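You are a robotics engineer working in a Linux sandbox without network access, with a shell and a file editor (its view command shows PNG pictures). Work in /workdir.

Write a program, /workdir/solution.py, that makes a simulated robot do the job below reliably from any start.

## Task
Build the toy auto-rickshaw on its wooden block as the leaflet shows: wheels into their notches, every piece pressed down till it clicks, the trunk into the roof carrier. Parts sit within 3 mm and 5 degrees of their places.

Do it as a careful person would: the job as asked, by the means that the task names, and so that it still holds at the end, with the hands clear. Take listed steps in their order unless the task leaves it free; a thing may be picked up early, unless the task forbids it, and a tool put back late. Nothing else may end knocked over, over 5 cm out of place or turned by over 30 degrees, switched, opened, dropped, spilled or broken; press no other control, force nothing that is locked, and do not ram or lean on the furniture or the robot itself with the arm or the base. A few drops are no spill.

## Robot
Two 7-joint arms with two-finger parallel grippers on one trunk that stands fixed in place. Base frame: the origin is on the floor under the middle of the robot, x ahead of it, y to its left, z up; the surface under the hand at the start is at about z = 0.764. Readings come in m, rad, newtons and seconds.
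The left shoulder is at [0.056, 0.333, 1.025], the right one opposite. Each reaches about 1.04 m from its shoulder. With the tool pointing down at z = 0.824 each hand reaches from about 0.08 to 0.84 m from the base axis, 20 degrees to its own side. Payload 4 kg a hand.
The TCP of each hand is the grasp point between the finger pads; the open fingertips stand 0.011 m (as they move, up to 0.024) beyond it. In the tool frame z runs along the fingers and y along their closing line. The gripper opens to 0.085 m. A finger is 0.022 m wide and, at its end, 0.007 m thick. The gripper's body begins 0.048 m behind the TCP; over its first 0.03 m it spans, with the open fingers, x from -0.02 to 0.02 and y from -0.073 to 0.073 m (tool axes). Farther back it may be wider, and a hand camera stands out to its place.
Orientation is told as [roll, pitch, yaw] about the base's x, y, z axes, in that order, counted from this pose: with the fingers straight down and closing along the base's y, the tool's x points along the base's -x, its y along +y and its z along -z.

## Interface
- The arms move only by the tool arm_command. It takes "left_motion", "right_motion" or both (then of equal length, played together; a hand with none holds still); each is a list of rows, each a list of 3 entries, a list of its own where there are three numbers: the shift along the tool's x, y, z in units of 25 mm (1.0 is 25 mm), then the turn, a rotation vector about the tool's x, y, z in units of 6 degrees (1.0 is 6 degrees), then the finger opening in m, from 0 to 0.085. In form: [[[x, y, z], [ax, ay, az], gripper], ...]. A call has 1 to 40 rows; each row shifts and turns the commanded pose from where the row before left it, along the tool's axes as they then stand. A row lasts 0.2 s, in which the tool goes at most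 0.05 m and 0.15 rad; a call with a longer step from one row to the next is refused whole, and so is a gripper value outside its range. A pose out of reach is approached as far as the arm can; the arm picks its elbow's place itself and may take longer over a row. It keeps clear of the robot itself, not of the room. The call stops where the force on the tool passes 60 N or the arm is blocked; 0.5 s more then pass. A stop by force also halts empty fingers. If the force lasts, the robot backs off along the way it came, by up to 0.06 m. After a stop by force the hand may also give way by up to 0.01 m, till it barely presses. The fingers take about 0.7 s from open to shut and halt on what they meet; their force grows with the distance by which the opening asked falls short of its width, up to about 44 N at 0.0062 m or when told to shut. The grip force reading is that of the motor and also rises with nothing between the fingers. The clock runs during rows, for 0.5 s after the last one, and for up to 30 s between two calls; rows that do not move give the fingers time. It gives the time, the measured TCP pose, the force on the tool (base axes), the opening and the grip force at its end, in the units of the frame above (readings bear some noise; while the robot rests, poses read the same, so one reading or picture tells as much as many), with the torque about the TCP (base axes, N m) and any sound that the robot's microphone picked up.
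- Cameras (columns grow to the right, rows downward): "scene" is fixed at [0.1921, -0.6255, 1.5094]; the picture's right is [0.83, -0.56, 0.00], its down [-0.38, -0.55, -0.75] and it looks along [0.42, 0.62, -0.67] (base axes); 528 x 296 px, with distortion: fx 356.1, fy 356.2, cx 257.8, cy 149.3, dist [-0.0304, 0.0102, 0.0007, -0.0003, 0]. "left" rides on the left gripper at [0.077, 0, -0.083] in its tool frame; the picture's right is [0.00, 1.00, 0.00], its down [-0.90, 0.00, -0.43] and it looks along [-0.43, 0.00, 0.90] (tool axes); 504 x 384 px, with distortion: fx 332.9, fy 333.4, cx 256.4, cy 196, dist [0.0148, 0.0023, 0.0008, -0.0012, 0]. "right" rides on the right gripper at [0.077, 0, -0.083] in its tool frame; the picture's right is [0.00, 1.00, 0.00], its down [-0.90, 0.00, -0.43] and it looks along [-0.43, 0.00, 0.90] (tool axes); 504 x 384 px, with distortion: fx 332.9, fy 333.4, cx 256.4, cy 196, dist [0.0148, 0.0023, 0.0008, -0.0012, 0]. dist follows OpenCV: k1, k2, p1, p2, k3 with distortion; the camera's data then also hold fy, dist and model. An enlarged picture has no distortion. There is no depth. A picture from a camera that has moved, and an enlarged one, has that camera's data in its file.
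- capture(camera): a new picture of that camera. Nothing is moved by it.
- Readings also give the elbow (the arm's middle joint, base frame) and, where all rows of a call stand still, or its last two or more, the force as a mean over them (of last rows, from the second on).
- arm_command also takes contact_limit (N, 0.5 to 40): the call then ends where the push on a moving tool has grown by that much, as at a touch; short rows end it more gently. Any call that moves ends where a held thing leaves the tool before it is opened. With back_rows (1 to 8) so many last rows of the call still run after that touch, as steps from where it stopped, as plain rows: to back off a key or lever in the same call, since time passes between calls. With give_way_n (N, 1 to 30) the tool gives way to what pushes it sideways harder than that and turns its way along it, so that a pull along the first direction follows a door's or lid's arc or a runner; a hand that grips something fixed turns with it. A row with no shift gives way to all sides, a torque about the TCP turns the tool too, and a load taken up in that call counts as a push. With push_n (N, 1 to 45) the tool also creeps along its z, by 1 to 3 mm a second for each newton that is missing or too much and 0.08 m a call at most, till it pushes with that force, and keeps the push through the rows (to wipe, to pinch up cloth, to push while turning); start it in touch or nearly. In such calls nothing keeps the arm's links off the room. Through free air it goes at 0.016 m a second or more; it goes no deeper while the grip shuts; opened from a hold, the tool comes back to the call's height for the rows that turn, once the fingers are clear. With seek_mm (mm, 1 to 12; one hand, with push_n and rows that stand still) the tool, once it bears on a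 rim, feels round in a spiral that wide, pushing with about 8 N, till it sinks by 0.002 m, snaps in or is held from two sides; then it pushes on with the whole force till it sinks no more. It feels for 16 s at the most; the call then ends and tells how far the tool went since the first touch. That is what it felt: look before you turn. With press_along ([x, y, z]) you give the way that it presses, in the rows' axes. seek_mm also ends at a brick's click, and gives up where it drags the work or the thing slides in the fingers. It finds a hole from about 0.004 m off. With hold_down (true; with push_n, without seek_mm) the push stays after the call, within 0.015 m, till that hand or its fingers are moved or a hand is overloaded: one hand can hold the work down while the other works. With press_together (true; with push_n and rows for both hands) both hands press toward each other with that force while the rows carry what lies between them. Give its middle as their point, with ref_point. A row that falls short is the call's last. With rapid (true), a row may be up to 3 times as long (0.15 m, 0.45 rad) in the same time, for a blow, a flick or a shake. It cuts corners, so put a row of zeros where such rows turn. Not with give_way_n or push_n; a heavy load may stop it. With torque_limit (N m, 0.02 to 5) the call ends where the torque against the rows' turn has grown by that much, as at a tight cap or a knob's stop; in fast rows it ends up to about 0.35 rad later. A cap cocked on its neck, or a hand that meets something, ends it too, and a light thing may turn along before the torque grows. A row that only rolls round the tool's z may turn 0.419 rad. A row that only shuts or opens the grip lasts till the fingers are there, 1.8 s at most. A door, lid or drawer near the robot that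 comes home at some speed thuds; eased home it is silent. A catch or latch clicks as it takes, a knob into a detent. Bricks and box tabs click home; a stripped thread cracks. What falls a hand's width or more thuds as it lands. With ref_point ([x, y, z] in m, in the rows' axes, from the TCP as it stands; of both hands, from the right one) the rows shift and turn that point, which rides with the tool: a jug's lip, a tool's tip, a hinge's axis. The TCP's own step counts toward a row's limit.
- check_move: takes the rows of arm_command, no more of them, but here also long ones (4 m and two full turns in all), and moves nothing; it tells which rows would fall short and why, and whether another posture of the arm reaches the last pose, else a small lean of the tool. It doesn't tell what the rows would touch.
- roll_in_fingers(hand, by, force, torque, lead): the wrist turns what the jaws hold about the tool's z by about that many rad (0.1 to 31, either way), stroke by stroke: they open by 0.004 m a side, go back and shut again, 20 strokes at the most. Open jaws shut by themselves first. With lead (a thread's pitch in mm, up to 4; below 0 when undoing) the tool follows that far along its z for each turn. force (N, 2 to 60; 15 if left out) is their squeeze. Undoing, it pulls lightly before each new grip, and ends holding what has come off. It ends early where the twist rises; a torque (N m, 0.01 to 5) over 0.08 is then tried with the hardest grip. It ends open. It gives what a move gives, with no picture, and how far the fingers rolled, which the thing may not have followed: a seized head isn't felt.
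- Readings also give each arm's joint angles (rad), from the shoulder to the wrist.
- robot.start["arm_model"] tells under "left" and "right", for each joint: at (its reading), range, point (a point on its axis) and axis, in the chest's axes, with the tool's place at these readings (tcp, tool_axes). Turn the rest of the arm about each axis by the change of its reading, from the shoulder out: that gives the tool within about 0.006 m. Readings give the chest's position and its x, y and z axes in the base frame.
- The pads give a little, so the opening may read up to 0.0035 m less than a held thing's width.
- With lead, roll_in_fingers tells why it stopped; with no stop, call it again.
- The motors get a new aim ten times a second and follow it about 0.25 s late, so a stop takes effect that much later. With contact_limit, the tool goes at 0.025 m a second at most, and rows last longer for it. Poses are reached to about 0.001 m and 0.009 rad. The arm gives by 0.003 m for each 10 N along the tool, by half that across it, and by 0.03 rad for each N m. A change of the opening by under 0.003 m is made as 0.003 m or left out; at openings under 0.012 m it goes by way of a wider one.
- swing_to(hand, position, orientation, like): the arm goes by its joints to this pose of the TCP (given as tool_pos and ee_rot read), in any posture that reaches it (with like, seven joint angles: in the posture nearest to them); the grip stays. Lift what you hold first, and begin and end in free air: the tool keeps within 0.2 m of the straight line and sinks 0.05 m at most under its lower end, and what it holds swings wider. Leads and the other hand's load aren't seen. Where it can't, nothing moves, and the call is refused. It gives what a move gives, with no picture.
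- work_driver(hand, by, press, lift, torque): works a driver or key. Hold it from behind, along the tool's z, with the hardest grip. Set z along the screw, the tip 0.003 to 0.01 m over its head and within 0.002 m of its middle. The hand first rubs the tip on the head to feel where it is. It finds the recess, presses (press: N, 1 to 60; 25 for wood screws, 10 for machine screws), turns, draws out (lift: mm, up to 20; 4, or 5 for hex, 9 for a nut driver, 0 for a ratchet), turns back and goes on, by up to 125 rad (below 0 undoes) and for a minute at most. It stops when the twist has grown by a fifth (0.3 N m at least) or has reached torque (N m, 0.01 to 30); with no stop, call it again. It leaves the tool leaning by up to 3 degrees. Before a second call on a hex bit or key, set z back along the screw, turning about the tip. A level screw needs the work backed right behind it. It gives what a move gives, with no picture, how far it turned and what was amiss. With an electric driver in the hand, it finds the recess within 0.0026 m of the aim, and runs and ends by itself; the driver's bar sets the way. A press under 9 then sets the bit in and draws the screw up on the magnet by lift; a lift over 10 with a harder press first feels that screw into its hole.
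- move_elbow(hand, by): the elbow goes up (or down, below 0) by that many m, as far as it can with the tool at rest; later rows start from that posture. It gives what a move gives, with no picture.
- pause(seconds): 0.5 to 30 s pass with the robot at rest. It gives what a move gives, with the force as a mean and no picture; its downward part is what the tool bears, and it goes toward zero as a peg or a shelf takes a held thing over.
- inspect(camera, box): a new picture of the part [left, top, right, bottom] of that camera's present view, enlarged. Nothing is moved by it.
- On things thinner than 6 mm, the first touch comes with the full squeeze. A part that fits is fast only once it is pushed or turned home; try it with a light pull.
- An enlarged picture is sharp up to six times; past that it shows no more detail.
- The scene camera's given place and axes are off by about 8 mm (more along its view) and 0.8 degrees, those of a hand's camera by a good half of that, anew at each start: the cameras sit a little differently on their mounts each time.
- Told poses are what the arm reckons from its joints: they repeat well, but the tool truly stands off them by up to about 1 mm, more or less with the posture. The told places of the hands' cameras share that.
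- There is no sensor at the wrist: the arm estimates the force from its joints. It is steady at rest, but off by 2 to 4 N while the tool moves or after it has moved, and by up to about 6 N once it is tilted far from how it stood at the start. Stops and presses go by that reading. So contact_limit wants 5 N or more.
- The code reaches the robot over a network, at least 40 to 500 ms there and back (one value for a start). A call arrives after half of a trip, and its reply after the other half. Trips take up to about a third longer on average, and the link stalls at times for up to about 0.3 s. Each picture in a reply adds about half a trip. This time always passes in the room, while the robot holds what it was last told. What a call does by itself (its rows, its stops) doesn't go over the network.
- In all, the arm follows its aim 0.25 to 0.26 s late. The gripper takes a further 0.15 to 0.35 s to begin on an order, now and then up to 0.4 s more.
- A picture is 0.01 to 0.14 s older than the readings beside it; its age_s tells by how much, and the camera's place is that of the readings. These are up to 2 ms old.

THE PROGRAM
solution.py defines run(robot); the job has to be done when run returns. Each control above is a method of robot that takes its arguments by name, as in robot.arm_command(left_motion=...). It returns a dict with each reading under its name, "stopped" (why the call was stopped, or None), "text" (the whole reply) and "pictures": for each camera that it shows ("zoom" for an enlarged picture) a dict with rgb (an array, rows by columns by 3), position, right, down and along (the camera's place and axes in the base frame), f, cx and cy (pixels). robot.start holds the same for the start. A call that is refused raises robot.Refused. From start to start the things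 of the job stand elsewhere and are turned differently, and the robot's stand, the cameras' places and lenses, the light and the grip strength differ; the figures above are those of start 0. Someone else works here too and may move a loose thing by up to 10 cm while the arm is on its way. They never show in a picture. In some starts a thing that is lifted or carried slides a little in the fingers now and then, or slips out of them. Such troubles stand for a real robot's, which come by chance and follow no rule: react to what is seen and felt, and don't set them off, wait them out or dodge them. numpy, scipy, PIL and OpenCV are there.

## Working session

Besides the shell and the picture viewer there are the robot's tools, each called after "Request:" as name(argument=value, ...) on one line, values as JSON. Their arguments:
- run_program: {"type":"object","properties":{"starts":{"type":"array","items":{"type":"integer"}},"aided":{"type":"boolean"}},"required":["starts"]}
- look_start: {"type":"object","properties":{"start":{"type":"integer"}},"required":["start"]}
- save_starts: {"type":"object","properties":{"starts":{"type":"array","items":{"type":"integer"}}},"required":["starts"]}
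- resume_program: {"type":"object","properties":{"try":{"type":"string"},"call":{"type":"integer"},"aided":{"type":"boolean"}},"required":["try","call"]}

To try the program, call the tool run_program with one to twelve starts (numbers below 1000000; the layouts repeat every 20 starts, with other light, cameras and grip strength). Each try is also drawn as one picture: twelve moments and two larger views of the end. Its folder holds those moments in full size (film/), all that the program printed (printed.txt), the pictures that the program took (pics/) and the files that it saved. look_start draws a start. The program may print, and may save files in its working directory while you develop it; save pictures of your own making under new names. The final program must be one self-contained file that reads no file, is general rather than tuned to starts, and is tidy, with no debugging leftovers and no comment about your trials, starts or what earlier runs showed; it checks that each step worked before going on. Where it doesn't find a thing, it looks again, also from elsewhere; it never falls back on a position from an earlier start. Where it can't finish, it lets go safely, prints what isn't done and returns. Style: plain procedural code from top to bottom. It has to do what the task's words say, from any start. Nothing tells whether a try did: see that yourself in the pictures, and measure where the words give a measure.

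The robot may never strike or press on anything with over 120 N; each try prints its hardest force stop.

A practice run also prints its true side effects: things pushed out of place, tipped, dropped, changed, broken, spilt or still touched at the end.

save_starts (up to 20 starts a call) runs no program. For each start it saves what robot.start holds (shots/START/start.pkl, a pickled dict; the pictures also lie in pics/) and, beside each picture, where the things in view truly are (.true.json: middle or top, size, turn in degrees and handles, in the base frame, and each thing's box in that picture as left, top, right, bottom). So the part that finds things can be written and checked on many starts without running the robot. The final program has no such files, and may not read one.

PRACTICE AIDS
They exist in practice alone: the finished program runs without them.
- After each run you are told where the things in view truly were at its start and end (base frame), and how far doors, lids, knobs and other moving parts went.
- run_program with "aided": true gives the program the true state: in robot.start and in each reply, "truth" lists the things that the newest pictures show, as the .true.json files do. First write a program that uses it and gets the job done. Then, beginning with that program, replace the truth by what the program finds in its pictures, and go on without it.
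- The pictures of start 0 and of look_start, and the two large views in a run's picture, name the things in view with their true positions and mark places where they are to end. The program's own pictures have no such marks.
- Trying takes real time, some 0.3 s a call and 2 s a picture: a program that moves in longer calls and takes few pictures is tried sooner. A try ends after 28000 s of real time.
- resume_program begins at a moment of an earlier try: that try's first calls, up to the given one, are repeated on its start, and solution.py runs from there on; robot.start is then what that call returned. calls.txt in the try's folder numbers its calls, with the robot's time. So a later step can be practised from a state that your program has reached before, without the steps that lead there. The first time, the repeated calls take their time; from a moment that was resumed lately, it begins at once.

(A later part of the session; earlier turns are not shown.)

```bash
cd /workdir && cat src/m_run.py && cat src/l_work.py
```

```text
# ---------------------------------------------------------------- the job

STEPS = [("rear axle", "front wheel"), ("floor", "mudguard"), ("driver seat", "passenger seat", "headlamp"), ("handlebar",),
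         ("rear shell", "cowl"), ("windscreen",), ("right door", "left door"), ("canopy",), ("roof carrier", "trunk")]


def build(job):
    if not any(get_bearings(job) for _ in range(3)):
        return
    for name in KIT:
        if name not in job["poses"]:
            locate(job, name, job["survey"])
    for name in itertools.chain(*STEPS):
        if not fit_piece(job, name):
            return


def run(robot):
    job = start_job(robot)
    build(job)
    if giver := giver_of(job):
        put_aside(job, giver)
    for hand in HANDS:
        park(job, hand)
    missing = [name for name in KIT if name not in job["fitted"]]
    print("Not fitted: " + ", ".join(missing) if missing else "The rickshaw is built.")
# ---------------------------------------------------------------- handling a piece

STAND_OFF, LOW_HOVER, OVERHANG = 45, 0.012, 0.075
HOPS = [*np.zeros((2, 3)), *about(EZ, [0, 180, 60, 240, 120, 300]) @ EX * 0.0017, *about(EZ, np.arange(30, 360, 60)) @ EX * 0.003]


def lower(job, hand, depth, force, stride=1.5 * MM):
    """Lowers the tool slowly by the depth or till it meets the force."""
    move(job, hand, [shifted(job[hand]["tool"], -EZ * depth)], stride, rest=2, contact_limit=force)


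def ease_off(job, hand, free):
    """Raises the tool till it bears about as little as it did in free air."""
    for _ in range(5):
        push = job[hand]["force"][2] - free
        if push > 5:
            move(job, hand, [shifted(job[hand]["tool"], EZ * (push - 2) / 2.2 * MM)], 4 * MM, rest=2)


def push_down(job, hand, free, force, lowest):
    """Pushes down step by step till a click is heard, the tool bears the force or it has sunk to the lowest height."""
    arm = job[hand]
    for _ in range(14):
        missing = force - (arm["force"][2] - free)
        if job["clicked"] or missing < 3 or arm["tool"][2, 3] < lowest:
            break
        move(job, hand, [shifted(arm["tool"], -EZ * min(4, missing / 2) * MM)], 1.5 * MM, rest=2)
    ease_off(job, hand, free)


def let_go(job, hand, opening):
    arm = job[hand]
    set_opening(job, hand, opening)
    arm["holds"], arm["stays"] = None, False
    move(job, hand, [arm["tool"] @ offset(0, 0, -STAND_OFF)], 0.012, rest=2)


def pick_up(job, name, plan):
    """Takes the piece, from where it lies or from the other hand, and lifts it; tells whether the hand holds it."""
    hand, arm, planned, giver = plan["hand"], job[plan["hand"]], job["poses"][name], giver_of(job)
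    set_opening(job, hand, plan["come"])
    if not travel(job, hand, planned @ plan["lean"] @ plan["grasp"] @ offset(0, 0, -STAND_OFF), rest=2):
        return False
    if not track(job, hand, name):
        return False
    T = job["poses"][name]
    goal = T @ plan["lean"] @ plan["grasp"]
    if distance_between(T, planned) > 0.012 or hand_clearance(goal, plan["come"], obstacles(job, [name]), MM) < 0.3 * MM:
        return False
    move(job, hand, [goal @ offset(0, 0, 10 - STAND_OFF), goal], 0.005, rest=2, contact_limit=10)
    arm["held_width"] = plan["width"]
    miss = inverse(arm["tool"]) @ goal
    if np.linalg.norm(miss[:3, 3]) < 0.003:
        set_opening(job, hand, 0)
    forget(job, name, T)
    if arm["opening"] or not still_held(arm):
        let_go(job, hand, plan["come"])
        return False
    arm["holds"] = name
    arm["grip"] = rigid(rotation(rotation_vector(miss[:3, :3]) * EY), miss[:3, 3] * [1, 0, 1]) @ inverse(plan["grasp"])
    if giver:
        let_go(job, giver, min(WIDEST, job[giver]["width"] + 10))
    else:
        move(job, hand, [shifted(arm["tool"], EZ * 0.018)], 0.005, rest=1)
    return True


def shove(job, name):
    """Pushes a piece that no hand can take a little way with shut fingers; it then has to be looked at anew.

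    Where that can't be done either, the piece may have been mistaken, and its search begins afresh."""
    plan = plan_shove(job, name)
    if plan:
        hand, first, last = plan
        set_opening(job, hand, 0)
        if travel(job, hand, shifted(first, EZ * 0.04), rest=2):
            if come_down(job, hand, first, 0):
                move(job, hand, [last], 0.004, rest=2, contact_limit=8)
            tool = shifted(job[hand]["tool"], 0.15 * (first - last)[:3, 3])
            move(job, hand, [tool, shifted(tool, EZ * 0.04)], 0.01, rest=1)
    forget(job, name, job["poses"][name] if plan else job["poses"]["board"] @ KIT[name]["pocket"])


def bring_over(job, hand, end):
    """Carries the held piece to a height over its end pose where it is clear of everything."""
    arm, things = job[hand], obstacles(job)
    load = job["shapes"][arm["holds"]], arm["grip"]
    tools = [shifted(end @ inverse(arm["grip"]), EZ * height) for height in np.arange(0.025, 0.13, 0.01)]
    tools = [tool for tool, strain in zip(tools, postures(hand, tools)[1]) if strain < np.inf]
    if not tools:
        return False
    goal = max(tools, key=lambda tool: hand_clearance(tool, arm["width"], things, 0.012, load))
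    return travel(job, hand, goal, rest=2)


def come_down(job, hand, goal, height):
    """Lines the tool up over the goal, then lowers it to the height over it; tells whether the way was free."""
    level = rigid(goal[:3, :3], np.r_[goal[:2, 3], max(job[hand]["tool"][2, 3], goal[2, 3] + height)])
    move(job, hand, [level, shifted(goal, EZ * height)], 0.005, rest=2, contact_limit=8)
    return job[hand]["tool"][2, 3] < goal[2, 3] + height + 0.004


def hold_out(job, name, plan):
    """Holds the piece where the other hand can take it; tells whether it got there."""
    arm = job[plan["hand"]]
    arm["stays"] = travel(job, plan["hand"], plan["end"] @ inverse(arm["grip"]), rest=2)
    return arm["stays"]


def set_down(job, name, plan):
    """Stands the held piece on the board; tells whether it got there."""
    hand, arm = plan["hand"], job[plan["hand"]]
    if not bring_over(job, hand, plan["end"]):
        return False
    check_grip(job, hand)
    goal, free = plan["end"] @ inverse(arm["grip"]), arm["force"][2]
    come_down(job, hand, goal, 0.005)
    lower(job, hand, arm["tool"][2, 3] - goal[2, 3] + 0.002, 5, 0.7 * MM)
    ease_off(job, hand, free)
    job["poses"][name] = shifted(plan["end"], (arm["tool"][:3, 3] - goal[:3, 3]) * [1, 1, 0])
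    let_go(job, hand, plan["go"])
    return True


def nearly_home(job, name, T):
    """Whether the piece at this pose is in its notch or tray, or has its peg in the socket."""
    home = job["poses"]["frame"] @ KIT[name]["place"]
    x, y, z = T[:3, 3] - home[:3, 3]
    if KIT[name]["clicks"]:
        return np.hypot(x, y) < 0.003 and z < 0.0052 and alike(name, T, home) < 9
    return np.linalg.norm([x, y, z]) < 0.0024 and alike(name, T, home) < (9 if KIT[name]["twins"] is ROLLING else 4)


def line_up(job, hand, home, hop):
    """Brings the held piece just over its place, as the cameras now show both; gives the tool's pose there or None."""
    arm = job[hand]
    if not still_held(arm) or not check_grip(job, hand):
        return None
    goal = shifted(job["poses"]["frame"] @ home @ inverse(arm["grip"]), hop)
    roomy = hand_clearance(goal, arm["width"], obstacles(job), MM) > -2 * MM - np.linalg.norm(hop)
    return goal if roomy and come_down(job, hand, goal, LOW_HOVER) else None


def feel_down(job, hand, name, goal):
    """Lowers the held piece and, where its peg gets past the rim, pushes as hard as the grip allows; tells whether it sank in."""
    arm, entry = job[hand], KIT[name]
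    free, lever = arm["force"][2], np.linalg.norm((goal @ arm["grip"] - goal)[:2, 3])
    lower(job, hand, arm["tool"][2, 3] - goal[2, 3] + 0.002, 10 if entry["clicks"] else 5)
    firm = entry["clicks"] and entry["place"][0, 3] < OVERHANG and arm["tool"][2, 3] < goal[2, 3] + 0.0068
    push_down(job, hand, free, min(38, 0.6 / lever) if firm else 0, goal[2, 3] - 0.002)
    return arm["tool"][2, 3] < goal[2, 3] + (0.0052 if entry["clicks"] else 0.003)


def insert(job, name, plan):
    """Puts the held piece into its place and lets go; tells whether it went in.

    Where it lands on the rim, it is lifted, looked at again and tried a little to the sides."""
    hand, arm = plan["hand"], job[plan["hand"]]
    home = inverse(job["poses"]["frame"]) @ plan["end"]
    for k, hop in enumerate(HOPS):
        if k % 3 == 0 and (not bring_over(job, hand, job["poses"]["frame"] @ home) or line_up(job, hand, home, hop) is None):
            return False
        goal = line_up(job, hand, home, hop)
        if goal is None:
            return False
        sunk = feel_down(job, hand, name, goal)
        if job["clicked"] or (sunk and check_grip(job, hand) and nearly_home(job, name, arm["tool"] @ arm["grip"])):
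            job["poses"][name] = job["poses"]["frame"] @ home
            let_go(job, hand, plan["go"])
            return True
        move(job, hand, [shifted(arm["tool"], EZ * max(0.005, goal[2, 3] + LOW_HOVER - arm["tool"][2, 3]))], 0.005, rest=2)
    return False


def over_socket(name, points):
    """Which points, in the piece's axes, lie over a socket that a fingertip could slip into."""
    rims = np.reshape(KIT[name]["model"]()[1], (-1, 4, 4, 3))[:, :, 0, :2]
    low, high = rims.min(1), rims.max(1)
    return ((points[..., None, :2] > low) & (points[..., None, :2] < high) & (high - low > 8 * MM)).all(-1).any(-1)


def press_poses(job, name, hands, room):
    """The hand and the tool pose that put shut fingertips on the piece's top, as near over its peg as there is room."""
    shape, T = job["shapes"][name], job["poses"][name]
    top = shape["skin"]["p"][shape["skin"]["n"][:, 2] > 0.95]
    top = top[~hidden(shape, EZ * 2.0, top)]
    top = top[np.argsort(np.linalg.norm(top[:, :2], axis=1))[:400:4]]
    turns = about(EZ, np.arange(0, 360, 30)) @ levelled(T)[:3, :3] @ POINTING_DOWN
    tools = np.array([rigid(R, point + EZ * fingertip(0) * MM) for point in carry(T, top) for R in turns])
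    lever = np.repeat(np.linalg.norm(top[:, :2], axis=1), len(turns))
    tips = np.array([(x, y, fingertip(0)) for x in (-7, 7) for y in (-2.5, 2.5)]) * MM
    unsure = over_socket(name, np.array([carry(inverse(T) @ tool, tips) for tool in tools])).sum(1)
    bounds = np.ravel([lever / 0.004 + unsure + reach_cost(job, hand, tools, 0 * lever) + room(tools) for hand in hands])
    others = obstacles(job, [name])

    def tightness(k):
        tool = tools[k % len(tools)]
        gap = min(hand_clearance(shifted(tool, EZ * up), 0, others, 4 * MM) for up in (-0.003, 0.01))
        return 3 * MM / gap if gap > MM and hand_clearance(shifted(tool, EZ * 3 * MM), 0, [(shape, T)], 3 * MM) > 2 * MM else np.inf

    k, _ = cheapest(bounds, tightness)
    return (None, None) if k is None else (hands[k // len(tools)], tools[k % len(tools)])


def touch_top(job, name, hands=HANDS, room=lambda tools: 0):
    """Brings shut fingertips down on the piece; gives the hand and the force that it bore in free air."""
    hand, goal = press_poses(job, name, hands, room)
    if hand is None:
        return None, 0
    set_opening(job, hand, 0)
    if not travel(job, hand, shifted(goal, EZ * 0.03), rest=2):
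        return None, 0
    come_down(job, hand, goal, 0.006)
    free = job[hand]["force"][2]
    lower(job, hand, 0.011, 8)
    return hand, free


def press_home(job, name):
    """Presses the piece, whose peg is in its socket, down with shut fingers; gives the hand that did.

    Where the piece lies beyond the block, the other hand holds the vehicle's rear down meanwhile."""
    forward, holder, hands, room = job["poses"]["frame"][:3, 0], None, HANDS, lambda tools: 0
    if KIT[name]["place"][0, 3] > OVERHANG:
        rear = "left" if forward[1] < 0 else "right"
        holder, _ = touch_top(job, "passenger seat", [rear], lambda tools: 3 + 3 * tools[:, :3, 0] @ forward)
    if holder:
        move(job, holder, [], rest=3, push_n=12, hold_down=True)
        job[holder]["stays"] = True
        hands, room = [OTHER[holder]], lambda tools: 3 - 3 * tools[:, :3, 0] @ forward
    hand, free = touch_top(job, name, hands, room)
    if hand:
        push_down(job, hand, free, 56, job[hand]["tool"][2, 3] - 0.006)
    for used in filter(None, (hand, holder)):
        move(job, used, [shifted(job[used]["tool"], EZ * 0.045)], 0.01, rest=2)
        job[used]["stays"] = False
    if hand and holder:
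        park(job, holder)
    return hand


def put_aside(job, hand):
    """Frees the hand: a piece that it still holds is lowered onto a free part of the board."""
    arm, name = job[hand], job[hand]["holds"]
    shape, T = job["shapes"][name], arm["tool"] @ arm["grip"]
    job["poses"].pop(name, None)
    if arm["width"] > 0.8:
        bottom = carry(T, shape["hull"])[:, 2].min()
        base = np.r_[carry(T, shape["middle"])[:2], bottom]
        for spot in free_spots(job, name, min(shape["reach"], 0.04)):
            if bring_over(job, hand, shifted(T, spot - base)):
                lower(job, hand, 0.13, 6, 3 * MM)
                break
    forget(job, name, arm["tool"] @ arm["grip"])
    let_go(job, hand, min(WIDEST, max(arm["width"], arm["held_width"]) + 12))


def make_fast(job, hand, name):
    """Checks the piece that was let go at its place and presses it till it clicks; tells whether it is home."""
    home = inverse(job["poses"]["frame"]) @ job["poses"][name]
    seated = job["clicked"]
    for presses_left in (2, 1, 0):
        if seated or hand is None or not inspect_piece(job, hand, name) or not nearly_home(job, name, job["poses"][name]):
            break
        if not KIT[name]["clicks"]:
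            return True
        if presses_left:
            hand = press_home(job, name)
            seated = job["clicked"]
        else:
            seated = distance_between(job["poses"][name], job["poses"]["frame"] @ home) < MM
    if seated:
        job["poses"][name] = job["poses"]["frame"] @ home
    else:
        forget(job, name, job["poses"][name])
    return seated


def carry_out(job, name, plan):
    """Makes the planned move; tells whether the piece is home. Tool poses at which it fails are shunned from then on."""
    hand, start = plan["hand"], job["poses"][name] @ plan["lean"]
    job["clicked"] = False
    if not pick_up(job, name, plan):
        job[hand]["shunned"].append(start @ plan["grasp"])
    elif not dict(place=insert, stop=set_down, handover=hold_out)[plan["kind"]](job, name, plan):
        if still_held(job[hand]):
            job[hand]["shunned"].append(plan["end"] @ plan["grasp"])
        put_aside(job, hand)
    elif plan["kind"] == "place":
        return make_fast(job, hand, name)
    return False


def fit_piece(job, name):
    """Brings the piece to its place, finding it anew as often as it gets away; tells whether it sits there."""
    for hand in HANDS:
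        job[hand]["shunned"] = []
    for _ in range(14):
        if giver := giver_of(job):
            park(job, OTHER[giver])
            job["poses"].pop(name, None)
            if not still_held(job[giver]) or not check_grip(job, giver):
                put_aside(job, giver)
                continue
            job["poses"][name] = job[giver]["tool"] @ job[giver]["grip"]
        elif not recover(job, name):
            return False
        plan = plan_move(job, name)
        if plan is None and giver:
            put_aside(job, giver)
        elif plan is None:
            shove(job, name)
        elif carry_out(job, name, plan):
            job["fitted"].append(name)
            job["shapes"]["vehicle"] = vehicle_shape(fast_pieces(job))
            return True
    return False
```

Request:
run_program(starts=[156,163,164,220,221,222,225,226,227,228,229,230])

```text
start 156: the program ran to its end; ended at 1247 s after 666 calls; force stops 0; side effects: none; picture: runs/026_start156/film.png
truly, at the start (base frame, m): rear axle middle [0.735, -0.079, 0.797], turned -90.0 degrees; front wheel middle [0.502, -0.203, 0.797], turned -128.0 degrees; toy trunk middle [0.635, -0.52, 0.793], turned -90.0 degrees; toy floor middle [0.54, 0.13, 0.798], turned -90.0 degrees; front mudguard middle [0.711, 0.006, 0.794], turned 89.0 degrees; toy headlamp middle [0.655, 0.039, 0.789], turned -90.0 degrees; passenger seat middle [0.655, 0.232, 0.804], turned -90.0 degrees; driver seat middle [0.748, 0.301, 0.778], turned 70.0 degrees; toy handlebar middle [0.655, 0.095, 0.806], turned -90.0 degrees; front cowl middle [0.715, -0.425, 0.801], turned -90.0 degrees; rear shell middle [0.715, -0.509, 0.821], turned -90.0 degrees; grille door middle [0.76, 0.21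, 0.817], turned -90.0 degrees; grille door middle [0.72, 0.21, 0.817], turned -90.0 degrees; toy canopy middle [0.539, -0.354, 0.792], turned -3.0 degrees; roof carrier middle [0.789, -0.284, 0.783], turned -165.0 degrees; toy frame middle [0.59, -0.142, 0.797], turned -90.0 degrees
truly, at the end (base frame, m): rear axle middle [0.592, -0.059, 0.8], turned -90.0 degrees; front wheel middle [0.59, -0.249, 0.8], turned -90.0 degrees; toy trunk middle [0.592, -0.079, 0.933], turned -90.0 degrees; toy floor middle [0.591, -0.109, 0.824], turned -90.0 degrees; front mudguard middle [0.591, -0.24, 0.82], turned -91.0 degrees; toy headlamp middle [0.591, -0.243, 0.85], turned -90.0 degrees; passenger seat middle [0.591, -0.066, 0.84], turned -90.0 degrees; driver seat middle [0.591, -0.151, 0.824], turned 90.0 degrees; toy handlebar middle [0.591, -0.174, 0.841], turned -90.0 degrees; front cowl middle [0.591, -0.191, 0.836], turned -91.0 degrees; toy windscreen middle [0.591, -0.191, 0.881], turned -90.0 degrees; rear shell middle [0.591, -0.053, 0.856], turned -91.0 degrees; grille door middle [0.639, -0.136, 0.852], turned -90.0 degrees; grille door middle [0.543, -0.136, 0.852], turned -90.0 degrees; toy canopy middle [0.591, -0.112, 0.917], turned -90.0 degrees; roof carrier middle [0.591, -0.079, 0.92], turned -90.0 degrees
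The rickshaw is built.

start 163: the program ran to its end; ended at 1461 s after 722 calls; force stops 0; side effects: none; picture: runs/026_start163/film.png
truly, at the start (base frame, m): rear axle middle [0.635, -0.029, 0.797], turned -90.0 degrees; front wheel middle [0.399, -0.099, 0.797], turned 174.0 degrees; toy trunk middle [0.496, -0.525, 0.785], turned 78.0 degrees; toy floor middle [0.44, 0.18, 0.798], turned -90.0 degrees; front mudguard middle [0.595, 0.053, 0.794], turned 57.0 degrees; toy headlamp middle [0.563, -0.188, 0.783], turned -109.0 degrees; passenger seat middle [0.555, 0.282, 0.804], turned -90.0 degrees; driver seat middle [0.724, 0.27, 0.776], turned -7.0 degrees; toy handlebar middle [0.555, 0.145, 0.806], turned -90.0 degrees; front cowl middle [0.741, -0.391, 0.772], turned 12.0 degrees; toy windscreen middle [0.615, -0.325, 0.796], turned -90.0 degrees; rear shell middle [0.615, -0.459, 0.821], turned -90.0 degrees; grille door middle [0.66, 0.26, 0.817], turned -90.0 degrees; grille door middle [0.62, 0.26, 0.817], turned -90.0 degrees; toy canopy middle [0.44, -0.373, 0.792], turned -90.0 degrees; roof carrier middle [0.676, -0.241, 0.783], turned -4.0 degrees
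truly, at the end (base frame, m): rear axle middle [0.491, -0.009, 0.8], turned 90.0 degrees; front wheel middle [0.492, -0.199, 0.8], turned -90.0 degrees; toy trunk middle [0.491, -0.029, 0.933], turned 90.0 degrees; toy floor middle [0.491, -0.059, 0.824], turned -90.0 degrees; front mudguard middle [0.491, -0.19, 0.82], turned -90.0 degrees; toy headlamp middle [0.491, -0.192, 0.85], turned -89.0 degrees; passenger seat middle [0.491, -0.016, 0.84], turned -90.0 degrees; driver seat middle [0.491, -0.101, 0.824], turned 90.0 degrees; toy handlebar middle [0.492, -0.124, 0.841], turned -90.0 degrees; front cowl middle [0.492, -0.14, 0.836], turned -90.0 degrees; toy windscreen middle [0.492, -0.14, 0.881], turned -90.0 degrees; rear shell middle [0.491, -0.002, 0.856], turned -90.0 degrees; grille door middle [0.539, -0.086, 0.852], turned 90.0 degrees; grille door middle [0.443, -0.086, 0.852], turned -90.0 degrees; toy canopy middle [0.491, -0.061, 0.917], turned -90.0 degrees; roof carrier middle [0.491, -0.029, 0.92], turned -90.0 degrees
The rickshaw is built.

start 164: the program did not end by itself; ended at 987 s after 583 calls; force stops 0; side effects: none; picture: runs/026_start164/film.png
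truly, at the start (base frame, m): rear axle middle [0.685, -0.079, 0.797], turned -90.0 degrees; front wheel middle [0.624, -0.164, 0.797], turned 157.0 degrees; toy trunk middle [0.585, -0.52, 0.793], turned -90.0 degrees; toy floor middle [0.49, 0.13, 0.798], turned -90.0 degrees; front mudguard middle [0.708, 0.001, 0.794], turned 99.0 degrees; toy headlamp middle [0.605, 0.039, 0.789], turned -90.0 degrees; passenger seat middle [0.561, 0.312, 0.796], turned 81.0 degrees; driver seat middle [0.605, 0.15, 0.788], turned -90.0 degrees; toy handlebar middle [0.605, 0.095, 0.806], turned -90.0 degrees; front cowl middle [0.665, -0.425, 0.801], turned -90.0 degrees; toy windscreen middle [0.665, -0.375, 0.796], turned -90.0 degrees; rear shell middle [0.665, -0.509, 0.821], turned -90.0 degrees; grille door middle [0.71, 0.21, 0.817], turned -90.0 degrees; grille door middle [0.67, 0.21, 0.817], turned -90.0 degrees; toy canopy middle [0.49, -0.423, 0.792], turned -90.0 degrees; roof carrier middle [0.71, -0.245, 0.783], turned 20.0 degrees
truly, at the end (base frame, m): rear axle middle [0.543, -0.06, 0.803], turned -92.0 degrees; front wheel middle [0.542, -0.25, 0.803], turned -92.0 degrees; toy trunk middle [0.585, -0.52, 0.793], turned -90.0 degrees; toy floor middle [0.541, -0.11, 0.827], turned -91.0 degrees; front mudguard middle [0.54, -0.241, 0.823], turned -91.0 degrees; toy headlamp middle [0.537, -0.244, 0.853], turned -89.0 degrees; passenger seat middle [0.54, -0.067, 0.843], turned -91.0 degrees; driver seat middle [0.541, -0.152, 0.827], turned -90.0 degrees; toy handlebar middle [0.539, -0.175, 0.844], turned -91.0 degrees; front cowl middle [0.539, -0.192, 0.839], turned -90.0 degrees; toy windscreen middle [0.536, -0.192, 0.883], turned -90.0 degrees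; rear shell middle [0.539, -0.054, 0.859], turned -91.0 degrees; grille door middle [0.586, -0.138, 0.859], turned -91.0 degrees; grille door middle [0.491, -0.137, 0.851], turned -91.0 degrees; toy canopy middle [0.534, -0.113, 0.919], turned -90.0 degrees; roof carrier middle [0.711, -0.245, 0.783], turned 20.0 degrees

start 220: the program ran to its end; ended at 1551 s after 721 calls; force stops 0; side effects: none; picture: runs/026_start220/film.png
truly, at the start (base frame, m): rear axle middle [0.685, 0.071, 0.797], turned -90.0 degrees; front wheel middle [0.624, -0.064, 0.797], turned -4.0 degrees; toy trunk middle [0.585, -0.37, 0.793], turned -90.0 degrees; toy floor middle [0.49, 0.28, 0.798], turned -90.0 degrees; front mudguard middle [0.402, 0.128, 0.783], turned 154.0 degrees; toy headlamp middle [0.605, 0.189, 0.789], turned -90.0 degrees; passenger seat middle [0.596, 0.456, 0.789], turned 85.0 degrees; driver seat middle [0.761, 0.44, 0.78], turned 49.0 degrees; toy handlebar middle [0.605, 0.245, 0.806], turned -90.0 degrees; front cowl middle [0.788, -0.264, 0.772], turned 14.0 degrees; toy windscreen middle [0.665, -0.225, 0.796], turned -90.0 degrees; rear shell middle [0.665, -0.359, 0.821], turned -90.0 degrees; grille door middle [0.71, 0.36, 0.817], turned -90.0 degrees; grille door middle [0.67, 0.36, 0.817], turned -90.0 degrees; toy canopy middle [0.49, -0.273, 0.792], turned -90.0 degrees; roof carrier middle [0.732, -0.109, 0.783], turned 156.0 degrees
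truly, at the end (base frame, m): rear axle middle [0.541, 0.09, 0.8], turned -90.0 degrees; front wheel middle [0.54, -0.1, 0.8], turned -91.0 degrees; toy trunk middle [0.541, 0.071, 0.933], turned 90.0 degrees; toy floor middle [0.541, 0.041, 0.824], turned -90.0 degrees; front mudguard middle [0.54, -0.09, 0.82], turned -91.0 degrees; toy headlamp middle [0.54, -0.093, 0.85], turned -91.0 degrees; passenger seat middle [0.542, 0.084, 0.84], turned -90.0 degrees; driver seat middle [0.541, -0.001, 0.824], turned 90.0 degrees; toy handlebar middle [0.541, -0.024, 0.841], turned -91.0 degrees; front cowl middle [0.541, -0.041, 0.836], turned -90.0 degrees; toy windscreen middle [0.541, -0.041, 0.881], turned -91.0 degrees; rear shell middle [0.542, 0.097, 0.856], turned -90.0 degrees; grille door middle [0.589, 0.013, 0.852], turned -90.0 degrees; grille door middle [0.493, 0.014, 0.852], turned 89.0 degrees; toy canopy middle [0.542, 0.038, 0.917], turned -90.0 degrees; roof carrier middle [0.542, 0.071, 0.92], turned -89.0 degrees
The rickshaw is built.

start 221: the program ran to its end; ended at 1441 s after 744 calls; force stops 0; side effects: none; picture: runs/026_start221/film.png
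truly, at the start (base frame, m): rear axle middle [0.848, -0.079, 0.789], turned -2.0 degrees; front wheel middle [0.49, -0.168, 0.797], turned 132.0 degrees; toy trunk middle [0.573, -0.516, 0.786], turned -142.0 degrees; toy floor middle [0.54, 0.18, 0.798], turned -90.0 degrees; front mudguard middle [0.71, 0.054, 0.794], turned 104.0 degrees; toy headlamp middle [0.655, 0.089, 0.789], turned -90.0 degrees; passenger seat middle [0.655, 0.282, 0.804], turned -90.0 degrees; driver seat middle [0.577, 0.348, 0.78], turned 90.0 degrees; toy handlebar middle [0.655, 0.145, 0.806], turned -90.0 degrees; front cowl middle [0.715, -0.375, 0.801], turned -90.0 degrees; toy windscreen middle [0.715, -0.325, 0.796], turned -90.0 degrees; rear shell middle [0.715, -0.459, 0.821], turned -90.0 degrees; grille door middle [0.76, 0.26, 0.817], turned -90.0 degrees; grille door middle [0.72, 0.26, 0.817], turned -90.0 degrees; toy canopy middle [0.54, -0.373, 0.792], turned -90.0 degrees; roof carrier middle [0.715, -0.225, 0.783], turned -90.0 degrees
truly, at the end (base frame, m): rear axle middle [0.591, -0.009, 0.8], turned 90.0 degrees; front wheel middle [0.591, -0.199, 0.8], turned -90.0 degrees; toy trunk middle [0.591, -0.028, 0.933], turned 90.0 degrees; toy floor middle [0.591, -0.059, 0.824], turned -90.0 degrees; front mudguard middle [0.59, -0.19, 0.82], turned -91.0 degrees; toy headlamp middle [0.59, -0.193, 0.85], turned -90.0 degrees; passenger seat middle [0.591, -0.016, 0.84], turned -90.0 degrees; driver seat middle [0.591, -0.101, 0.824], turned -90.0 degrees; toy handlebar middle [0.592, -0.124, 0.841], turned -90.0 degrees; front cowl middle [0.592, -0.141, 0.836], turned -90.0 degrees; toy windscreen middle [0.592, -0.141, 0.881], turned -90.0 degrees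; rear shell middle [0.591, -0.003, 0.856], turned -90.0 degrees; grille door middle [0.639, -0.086, 0.852], turned -90.0 degrees; grille door middle [0.543, -0.086, 0.852], turned -90.0 degrees; toy canopy middle [0.592, -0.062, 0.917], turned -90.0 degrees; roof carrier middle [0.591, -0.029, 0.92], turned 91.0 degrees
The rickshaw is built.

start 222: the program did not end by itself; ended at 1008 s after 544 calls; force stops 0; side effects: none; picture: runs/026_start222/film.png
truly, at the start (base frame, m): rear axle middle [0.735, 0.121, 0.797], turned -90.0 degrees; front wheel middle [0.698, 0.184, 0.797], turned -22.0 degrees; toy trunk middle [0.635, -0.32, 0.793], turned -90.0 degrees; toy floor middle [0.54, 0.33, 0.798], turned -90.0 degrees; front mudguard middle [0.436, 0.014, 0.782], turned -83.0 degrees; toy headlamp middle [0.655, 0.239, 0.789], turned -90.0 degrees; passenger seat middle [0.655, 0.432, 0.804], turned -90.0 degrees; driver seat middle [0.655, 0.35, 0.788], turned -90.0 degrees; toy handlebar middle [0.655, 0.295, 0.806], turned -90.0 degrees; front cowl middle [0.715, -0.225, 0.801], turned -90.0 degrees; toy windscreen middle [0.715, -0.175, 0.796], turned -90.0 degrees; rear shell middle [0.715, -0.309, 0.821], turned -90.0 degrees; grille door middle [0.76, 0.41, 0.817], turned -90.0 degrees; grille door middle [0.72, 0.41, 0.817], turned -90.0 degrees; toy canopy middle [0.54, -0.223, 0.792], turned -90.0 degrees; roof carrier middle [0.763, -0.062, 0.783], turned 167.0 degrees
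truly, at the end (base frame, m): rear axle middle [0.592, 0.139, 0.8], turned -90.0 degrees; front wheel middle [0.592, -0.051, 0.8], turned 90.0 degrees; toy trunk middle [0.636, -0.32, 0.793], turned -90.0 degrees; toy floor middle [0.592, 0.09, 0.824], turned -90.0 degrees; front mudguard middle [0.591, -0.041, 0.82], turned -90.0 degrees; toy headlamp middle [0.591, -0.044, 0.85], turned -89.0 degrees; passenger seat middle [0.592, 0.133, 0.84], turned -90.0 degrees; driver seat middle [0.592, 0.048, 0.824], turned -90.0 degrees; toy handlebar middle [0.591, 0.025, 0.841], turned -90.0 degrees; front cowl middle [0.591, 0.008, 0.836], turned -90.0 degrees; toy windscreen middle [0.591, 0.008, 0.881], turned -90.0 degrees; rear shell middle [0.592, 0.146, 0.856], turned -90.0 degrees; grille door middle [0.64, 0.062, 0.852], turned 90.0 degrees; grille door middle [0.544, 0.063, 0.852], turned 90.0 degrees; toy canopy middle [0.592, 0.087, 0.917], turned -90.0 degrees; roof carrier middle [0.592, 0.12, 0.92], turned -90.0 degrees

start 225: the program ran to its end; ended at 1302 s after 636 calls; force stops 0; side effects: none; picture: runs/026_start225/film.png
truly, at the start (base frame, m): rear axle middle [0.635, 0.121, 0.797], turned -90.0 degrees; front wheel middle [0.587, 0.011, 0.797], turned 44.0 degrees; toy trunk middle [0.535, -0.32, 0.793], turned -90.0 degrees; toy floor middle [0.44, 0.33, 0.798], turned -90.0 degrees; front mudguard middle [0.635, 0.22, 0.794], turned -90.0 degrees; toy headlamp middle [0.555, 0.239, 0.789], turned -90.0 degrees; passenger seat middle [0.726, 0.455, 0.789], turned 0.0 degrees; driver seat middle [0.555, 0.35, 0.788], turned -90.0 degrees; toy handlebar middle [0.555, 0.295, 0.806], turned -90.0 degrees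; front cowl middle [0.738, -0.251, 0.772], turned -176.0 degrees; toy windscreen middle [0.615, -0.175, 0.796], turned -90.0 degrees; rear shell middle [0.615, -0.309, 0.821], turned -90.0 degrees; grille door middle [0.66, 0.41, 0.817], turned -90.0 degrees; grille door middle [0.62, 0.41, 0.817], turned -90.0 degrees; toy canopy middle [0.44, -0.223, 0.792], turned -90.0 degrees; roof carrier middle [0.682, -0.03, 0.782], turned 117.0 degrees
truly, at the end (base frame, m): rear axle middle [0.492, 0.14, 0.8], turned -91.0 degrees; front wheel middle [0.491, -0.05, 0.8], turned -91.0 degrees; toy trunk middle [0.492, 0.119, 0.934], turned 90.0 degrees; toy floor middle [0.492, 0.09, 0.824], turned -91.0 degrees; front mudguard middle [0.49, -0.041, 0.82], turned -91.0 degrees; toy headlamp middle [0.49, -0.044, 0.85], turned -91.0 degrees; passenger seat middle [0.492, 0.133, 0.84], turned -90.0 degrees; driver seat middle [0.491, 0.048, 0.824], turned -91.0 degrees; toy handlebar middle [0.491, 0.025, 0.841], turned 89.0 degrees; front cowl middle [0.491, 0.008, 0.836], turned -91.0 degrees; toy windscreen middle [0.491, 0.008, 0.881], turned 89.0 degrees; rear shell middle [0.492, 0.146, 0.856], turned -90.0 degrees; grille door middle [0.539, 0.062, 0.852], turned 90.0 degrees; grille door middle [0.443, 0.063, 0.852], turned 89.0 degrees; toy canopy middle [0.492, 0.087, 0.917], turned -90.0 degrees; roof carrier middle [0.492, 0.12, 0.92], turned 90.0 degrees
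The rickshaw is built.

start 226: the program ran to its end; ended at 1346 s after 645 calls; force stops 0; side effects: none; picture: runs/026_start226/film.png
truly, at the start (base frame, m): rear axle middle [0.685, -0.029, 0.797], turned -90.0 degrees; front wheel middle [0.63, -0.114, 0.797], turned 44.0 degrees; toy trunk middle [0.568, -0.521, 0.782], turned -180.0 degrees; toy floor middle [0.49, 0.18, 0.798], turned -90.0 degrees; front mudguard middle [0.671, 0.049, 0.793], turned 165.0 degrees; toy headlamp middle [0.605, 0.089, 0.789], turned -90.0 degrees; passenger seat middle [0.605, 0.282, 0.804], turned -90.0 degrees; driver seat middle [0.653, 0.347, 0.78], turned 90.0 degrees; toy handlebar middle [0.605, 0.145, 0.806], turned -90.0 degrees; front cowl middle [0.77, -0.431, 0.777], turned 0.0 degrees; toy windscreen middle [0.665, -0.325, 0.796], turned -90.0 degrees; rear shell middle [0.665, -0.459, 0.821], turned -90.0 degrees; grille door middle [0.71, 0.26, 0.817], turned -90.0 degrees; grille door middle [0.67, 0.26, 0.817], turned -90.0 degrees; toy canopy middle [0.483, -0.386, 0.792], turned -15.0 degrees; roof carrier middle [0.621, -0.236, 0.783], turned -91.0 degrees
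truly, at the end (base frame, m): rear axle middle [0.541, -0.009, 0.8], turned 90.0 degrees; front wheel middle [0.54, -0.199, 0.8], turned 90.0 degrees; toy trunk middle [0.54, -0.029, 0.933], turned -90.0 degrees; toy floor middle [0.541, -0.059, 0.824], turned -90.0 degrees; front mudguard middle [0.541, -0.19, 0.82], turned -90.0 degrees; toy headlamp middle [0.541, -0.192, 0.85], turned -90.0 degrees; passenger seat middle [0.541, -0.016, 0.84], turned -90.0 degrees; driver seat middle [0.541, -0.101, 0.824], turned -90.0 degrees; toy handlebar middle [0.541, -0.124, 0.841], turned 90.0 degrees; front cowl middle [0.541, -0.14, 0.836], turned -90.0 degrees; toy windscreen middle [0.541, -0.14, 0.881], turned -90.0 degrees; rear shell middle [0.541, -0.002, 0.856], turned -90.0 degrees; grille door middle [0.589, -0.086, 0.852], turned -90.0 degrees; grille door middle [0.493, -0.086, 0.852], turned -90.0 degrees; toy canopy middle [0.541, -0.061, 0.917], turned -90.0 degrees; roof carrier middle [0.541, -0.029, 0.92], turned -90.0 degrees
The rickshaw is built.

start 227: the program ran to its end; ended at 2446 s after 1206 calls; force stops 0; side effects: none; picture: runs/026_start227/film.png
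truly, at the start (base frame, m): rear axle middle [0.685, 0.021, 0.797], turned -90.0 degrees; front wheel middle [0.62, -0.049, 0.797], turned -131.0 degrees; toy trunk middle [0.585, -0.42, 0.793], turned -90.0 degrees; toy floor middle [0.49, 0.23, 0.798], turned -90.0 degrees; front mudguard middle [0.676, 0.094, 0.793], turned 34.0 degrees; toy headlamp middle [0.605, 0.139, 0.789], turned -90.0 degrees; passenger seat middle [0.605, 0.332, 0.804], turned -90.0 degrees; driver seat middle [0.765, 0.289, 0.78], turned 0.0 degrees; toy handlebar middle [0.605, 0.195, 0.806], turned -90.0 degrees; front cowl middle [0.665, -0.325, 0.801], turned -90.0 degrees; toy windscreen middle [0.665, -0.275, 0.796], turned -90.0 degrees; rear shell middle [0.665, -0.409, 0.821], turned -90.0 degrees; grille door middle [0.71, 0.31, 0.817], turned -90.0 degrees; grille door middle [0.67, 0.31, 0.817], turned -90.0 degrees; toy canopy middle [0.49, -0.323, 0.792], turned -90.0 degrees; roof carrier middle [0.665, -0.175, 0.783], turned -90.0 degrees
truly, at the end (base frame, m): rear axle middle [0.542, 0.057, 0.806], turned -91.0 degrees; front wheel middle [0.539, -0.133, 0.8], turned -91.0 degrees; toy trunk middle [0.586, -0.42, 0.793], turned -90.0 degrees; toy floor middle [0.542, 0.007, 0.827], turned -91.0 degrees; front mudguard middle [0.54, -0.124, 0.819], turned -91.0 degrees; toy headlamp middle [0.54, -0.127, 0.85], turned -91.0 degrees; passenger seat middle [0.542, 0.049, 0.845], turned -91.0 degrees; driver seat middle [0.541, -0.035, 0.826], turned -91.0 degrees; toy handlebar middle [0.541, -0.059, 0.842], turned 89.0 degrees; front cowl middle [0.54, -0.075, 0.837], turned -91.0 degrees; toy windscreen middle [0.54, -0.076, 0.882], turned -91.0 degrees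; rear shell middle [0.543, 0.062, 0.862], turned -91.0 degrees; grille door middle [0.589, -0.022, 0.855], turned 89.0 degrees; grille door middle [0.493, -0.02, 0.855], turned -91.0 degrees; toy canopy middle [0.542, 0.001, 0.92], turned -91.0 degrees; roof carrier middle [0.67, -0.249, 0.79], turned 88.0 degrees
Not fitted: roof carrier, trunk

start 228: the program ran to its end; ended at 1386 s after 722 calls; force stops 0; side effects: none; picture: runs/026_start228/film.png
truly, at the start (base frame, m): rear axle middle [0.749, 0.135, 0.797], turned 179.0 degrees; front wheel middle [0.783, -0.027, 0.781], turned 44.0 degrees; toy trunk middle [0.59, -0.225, 0.793], turned 93.0 degrees; toy floor middle [0.49, 0.33, 0.798], turned -90.0 degrees; front mudguard middle [0.662, 0.187, 0.792], turned 130.0 degrees; toy headlamp middle [0.496, 0.498, 0.773], turned -31.0 degrees; passenger seat middle [0.605, 0.432, 0.804], turned -90.0 degrees; driver seat middle [0.766, 0.462, 0.778], turned -11.0 degrees; toy handlebar middle [0.605, 0.295, 0.806], turned -90.0 degrees; front cowl middle [0.665, -0.225, 0.801], turned -90.0 degrees; toy windscreen middle [0.665, -0.175, 0.796], turned -90.0 degrees; rear shell middle [0.665, -0.309, 0.821], turned -90.0 degrees; grille door middle [0.71, 0.41, 0.817], turned -90.0 degrees; grille door middle [0.67, 0.41, 0.817], turned -90.0 degrees; toy canopy middle [0.49, -0.222, 0.792], turned -90.0 degrees; roof carrier middle [0.665, -0.075, 0.783], turned -90.0 degrees
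truly, at the end (base frame, m): rear axle middle [0.54, 0.14, 0.8], turned 89.0 degrees; front wheel middle [0.54, -0.05, 0.8], turned -91.0 degrees; toy trunk middle [0.54, 0.12, 0.934], turned -90.0 degrees; toy floor middle [0.541, 0.09, 0.824], turned -90.0 degrees; front mudguard middle [0.539, -0.041, 0.82], turned -91.0 degrees; toy headlamp middle [0.539, -0.044, 0.85], turned -91.0 degrees; passenger seat middle [0.541, 0.133, 0.84], turned -90.0 degrees; driver seat middle [0.541, 0.048, 0.824], turned -90.0 degrees; toy handlebar middle [0.541, 0.025, 0.841], turned -91.0 degrees; front cowl middle [0.54, 0.008, 0.836], turned -90.0 degrees; toy windscreen middle [0.54, 0.008, 0.881], turned -90.0 degrees; rear shell middle [0.541, 0.146, 0.856], turned -90.0 degrees; grille door middle [0.589, 0.063, 0.852], turned -91.0 degrees; grille door middle [0.493, 0.063, 0.852], turned 89.0 degrees; toy canopy middle [0.541, 0.087, 0.917], turned -90.0 degrees; roof carrier middle [0.541, 0.12, 0.92], turned -90.0 degrees
The rickshaw is built.

start 229: the program ran to its end; ended at 1995 s after 1018 calls; force stops 0; side effects: none; picture: runs/026_start229/film.png
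truly, at the start (base frame, m): rear axle middle [0.685, -0.029, 0.797], turned -90.0 degrees; front wheel middle [0.638, -0.119, 0.797], turned -12.0 degrees; toy trunk middle [0.531, -0.521, 0.782], turned 180.0 degrees; toy floor middle [0.49, 0.18, 0.798], turned -90.0 degrees; front mudguard middle [0.731, 0.082, 0.794], turned 114.0 degrees; toy headlamp middle [0.605, 0.089, 0.789], turned -90.0 degrees; passenger seat middle [0.605, 0.282, 0.804], turned -90.0 degrees; driver seat middle [0.769, 0.231, 0.778], turned -9.0 degrees; toy handlebar middle [0.605, 0.145, 0.806], turned -90.0 degrees; front cowl middle [0.665, -0.375, 0.801], turned -90.0 degrees; toy windscreen middle [0.665, -0.325, 0.796], turned -90.0 degrees; rear shell middle [0.665, -0.459, 0.821], turned -90.0 degrees; grille door middle [0.71, 0.26, 0.817], turned -90.0 degrees; grille door middle [0.67, 0.26, 0.817], turned -90.0 degrees; toy canopy middle [0.49, -0.373, 0.792], turned -90.0 degrees; roof carrier middle [0.734, -0.203, 0.782], turned 5.0 degrees
truly, at the end (base frame, m): rear axle middle [0.542, -0.01, 0.8], turned 90.0 degrees; front wheel middle [0.542, -0.199, 0.8], turned -90.0 degrees; toy trunk middle [0.532, -0.522, 0.782], turned 180.0 degrees; toy floor middle [0.542, -0.059, 0.824], turned -90.0 degrees; front mudguard middle [0.541, -0.19, 0.82], turned -90.0 degrees; toy headlamp middle [0.541, -0.193, 0.85], turned -90.0 degrees; passenger seat middle [0.542, -0.016, 0.84], turned -90.0 degrees; driver seat middle [0.542, -0.101, 0.824], turned 90.0 degrees; toy handlebar middle [0.542, -0.124, 0.841], turned 90.0 degrees; front cowl middle [0.541, -0.141, 0.836], turned -90.0 degrees; toy windscreen middle [0.541, -0.141, 0.881], turned -90.0 degrees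; rear shell middle [0.542, -0.003, 0.856], turned -90.0 degrees; grille door middle [0.59, -0.086, 0.852], turned -90.0 degrees; grille door middle [0.494, -0.086, 0.852], turned -90.0 degrees; toy canopy middle [0.542, -0.062, 0.917], turned -90.0 degrees; roof carrier middle [0.669, -0.157, 0.789], turned 63.0 degrees
Not fitted: roof carrier, trunk

start 230: the program ran to its end; ended at 1719 s after 868 calls; force stops 0; side effects: none; picture: runs/026_start230/film.png
truly, at the start (base frame, m): rear axle middle [0.685, -0.029, 0.797], turned -90.0 degrees; front wheel middle [0.734, -0.132, 0.797], turned 177.0 degrees; toy trunk middle [0.585, -0.47, 0.793], turned -90.0 degrees; toy floor middle [0.49, 0.18, 0.798], turned -90.0 degrees; front mudguard middle [0.668, 0.07, 0.794], turned 130.0 degrees; toy headlamp middle [0.605, 0.089, 0.789], turned -90.0 degrees; passenger seat middle [0.605, 0.282, 0.804], turned -90.0 degrees; driver seat middle [0.605, 0.2, 0.788], turned -90.0 degrees; toy handlebar middle [0.605, 0.145, 0.806], turned -90.0 degrees; front cowl middle [0.783, -0.392, 0.772], turned -3.0 degrees; toy windscreen middle [0.665, -0.325, 0.796], turned -90.0 degrees; rear shell middle [0.665, -0.459, 0.821], turned -90.0 degrees; grille door middle [0.71, 0.26, 0.817], turned -90.0 degrees; grille door middle [0.67, 0.26, 0.817], turned -90.0 degrees; toy canopy middle [0.49, -0.373, 0.792], turned -90.0 degrees; roof carrier middle [0.631, -0.182, 0.783], turned -63.0 degrees
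truly, at the end (base frame, m): rear axle middle [0.541, -0.009, 0.8], turned 90.0 degrees; front wheel middle [0.541, -0.2, 0.8], turned -90.0 degrees; toy trunk middle [0.541, -0.029, 0.934], turned 90.0 degrees; toy floor middle [0.541, -0.059, 0.824], turned -90.0 degrees; front mudguard middle [0.541, -0.19, 0.82], turned -90.0 degrees; toy headlamp middle [0.541, -0.193, 0.85], turned -90.0 degrees; passenger seat middle [0.541, -0.016, 0.84], turned -90.0 degrees; driver seat middle [0.54, -0.101, 0.824], turned 90.0 degrees; toy handlebar middle [0.54, -0.124, 0.841], turned 90.0 degrees; front cowl middle [0.54, -0.141, 0.836], turned -90.0 degrees; toy windscreen middle [0.54, -0.141, 0.881], turned -90.0 degrees; rear shell middle [0.541, -0.003, 0.856], turned -90.0 degrees; grille door middle [0.589, -0.086, 0.852], turned -90.0 degrees; grille door middle [0.493, -0.086, 0.852], turned 90.0 degrees; toy canopy middle [0.541, -0.062, 0.917], turned -90.0 degrees; roof carrier middle [0.541, -0.029, 0.92], turned 90.0 degrees
The rickshaw is built.
```

```bash
cd /workdir && cp -r src src_026; for s in 164 222; do echo == $s; ls runs/026_start$s | head -30; tail -c 1500 runs/026_start$s/printed.txt; tail -5 runs/026_start$s/calls.txt | cut -c1-300; tail -12 runs/026_start$s/log.txt | cut -c1-260; done; cat pl.sh lg.sh; df -h . | tail -1; free -m
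```

```text
== 164
base.pkl
calls.txt
ck_canopy.pkl
ck_cowl.pkl
ck_driver_seat.pkl
ck_floor.pkl
ck_front_wheel.pkl
ck_handlebar.pkl
ck_headlamp.pkl
ck_left_door.pkl
ck_mudguard.pkl
ck_passenger_seat.pkl
ck_rear_axle.pkl
ck_rear_shell.pkl
ck_right_door.pkl
ck_windscreen.pkl
film
film.png
log.txt
pics
printed.txt
solution.py
579 979.5 s arm_command
580 982.3 s arm_command
581 983.5 s arm_command
582 985.3 s arm_command
583 987.0 s arm_command
 948   lower {contact_limit:10} at [-0.7, -1.6, 9.3] F [-1.0, 0.5, 1.1] w12.2 
 949   check_grip v243 v244 0.60 (0.2 -0.1 -0.0|-0.0 0.1 0.0) | r241 0.17(0.8 -0.5 0.0) l242 0.46(0.1 0.2 0.1)
 957     ! stopped in row 9 (right hand): the force on the tool changed by as much as was asked; the commanded pose now lies on the row's lin
 957   lower {contact_limit:10} at [-1.2, 1.2, 9.8] F [-0.5, -2.1, 1.2] w12.2 
 958   check_grip v247 v248 0.58 (-0.0 -0.1 0.3|0.1 0.1 0.0) | r245 0.17(-0.0 -0.6 0.0) l246 0.44(0.1 0.1 0.2)
 966     ! stopped in row 8 (right hand): the force on the tool changed by as much as was asked; the commanded pose now lies on the row's lin
 966   lower {contact_limit:10} at [1.3, -1.2, 10.2] F [0.2, -1.8, 2.8] w12.2 
 968   check_grip v251 v252 0.58 (0.1 0.1 0.1|-0.0 0.0 0.0) | r249 0.19(0.8 -0.7 0.0) l250 0.39(0.1 0.2 0.3)
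 974   check_grip v255 v256 0.59 (-0.0 -0.1 -0.3|-0.0 -0.1 -0.1) | r253 0.17(0.9 -0.4 0.0) l254 0.45(0.0 0.2 0.1)
 982     !  heard: snap
 982   lower {contact_limit:10} at [-1.9, 3.8, 4.9] F [0.5, 0.1, 8.1] w12.2 
 987  insert canopy -> True
== 222
base.pkl
calls.txt
ck_canopy.pkl
ck_cowl.pkl
ck_driver_seat.pkl
ck_floor.pkl
ck_front_wheel.pkl
ck_handlebar.pkl
ck_headlamp.pkl
ck_left_door.pkl
ck_mudguard.pkl
ck_passenger_seat.pkl
ck_rear_axle.pkl
ck_rear_shell.pkl
ck_right_door.pkl
ck_roof_carrier.pkl
ck_windscreen.pkl
film
film.png
log.txt
pics
printed.txt
solution.py
540 1001.9 s arm_command
541 1003.3 s arm_command
542 1004.5 s arm_command
543 1005.7 s arm_command
544 1007.5 s arm_command
 953  PLAN roof carrier <117.1 172.7 -24.9|0.7 -1.9 -103.1> r w54 come66 go66 tilt 13>15 tip(0 0 8) lean0 1s
 968   track v209 0.90 (-0.3 -0.7 0.1|0.1 0.3 0.1)
 975  pick_up roof carrier -> True
 980   check_grip v212 v213 0.83 (0.0 0.2 -0.8|0.2 -0.4 -0.0) | r210 0.63(-0.0 0.3 0.0) l211 0.75(0.9 0.2 0.7)
 986   check_grip v216 v217 0.86 (0.0 -0.0 -0.2|0.1 0.0 -0.1) | r214 0.69(0.2 0.1 0.0) l215 0.74(0.8 0.2 0.6)
 994   lower {contact_limit:10} at [0.0, -0.1, 5.7] F [-0.6, -2.7, 9.9] w53.8 
 995   push_down {} at [-0.1, 0.1, 5.1] F [-2.1, -4.0, 14.5] w53.8 
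 997   push_down {} at [0.1, -0.1, 4.0] F [-1.5, -2.7, 17.8] w53.8 
 999   push_down {} at [0.0, 0.0, 3.5] F [-2.7, -3.6, 21.1] w53.8 
1000     !  heard: snap
1000   push_down {} at [-0.6, 0.1, -0.0] F [-1.8, -2.6, 21.7] w53.8 
1008  insert roof carrier -> True
#!/bin/bash
# usage: pl.sh run_start piece [grep -v]  -> log of that piece
a=$(grep "== $2 call" runs/$1/log.txt | awk '{print $1}'); b=$(grep "fit_piece $2 ->" runs/$1/log.txt | awk '{print $1}')
./lg.sh $1 $a ${b:-99999} "fit_piece\|== \|put_aside\|locate.*True\|search.*True${3:+\|$3}" | cut -c1-${W:-135}
#!/bin/bash
# usage: lg.sh run_start from to [grep -v pattern]
awk -v a=$2 -v b=$3 '$1+0>=a && $1+0<=b' runs/$1/log.txt | grep -v "ease_off\|changed by as much\|pick_up.*True\|insert.*-> True\|set_down.*True${4:+\|$4}" | sed 's/contact_limit://; s/  */ /g; s/ clock:.*//; s/follow //; s/stopped in row//; s/; the commanded.*//; s/lean0 //; s/-0\.0\b/0/g; s/\b0\.0\b/0/g; s/, / /g' | cut -c1-170
/dev/vda        252G  7.7G   74G  10% /
               total        used        free      shared  buff/cache   available
Mem:            3984         406        3041          13         780        3577
Swap:              0           0           0
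```

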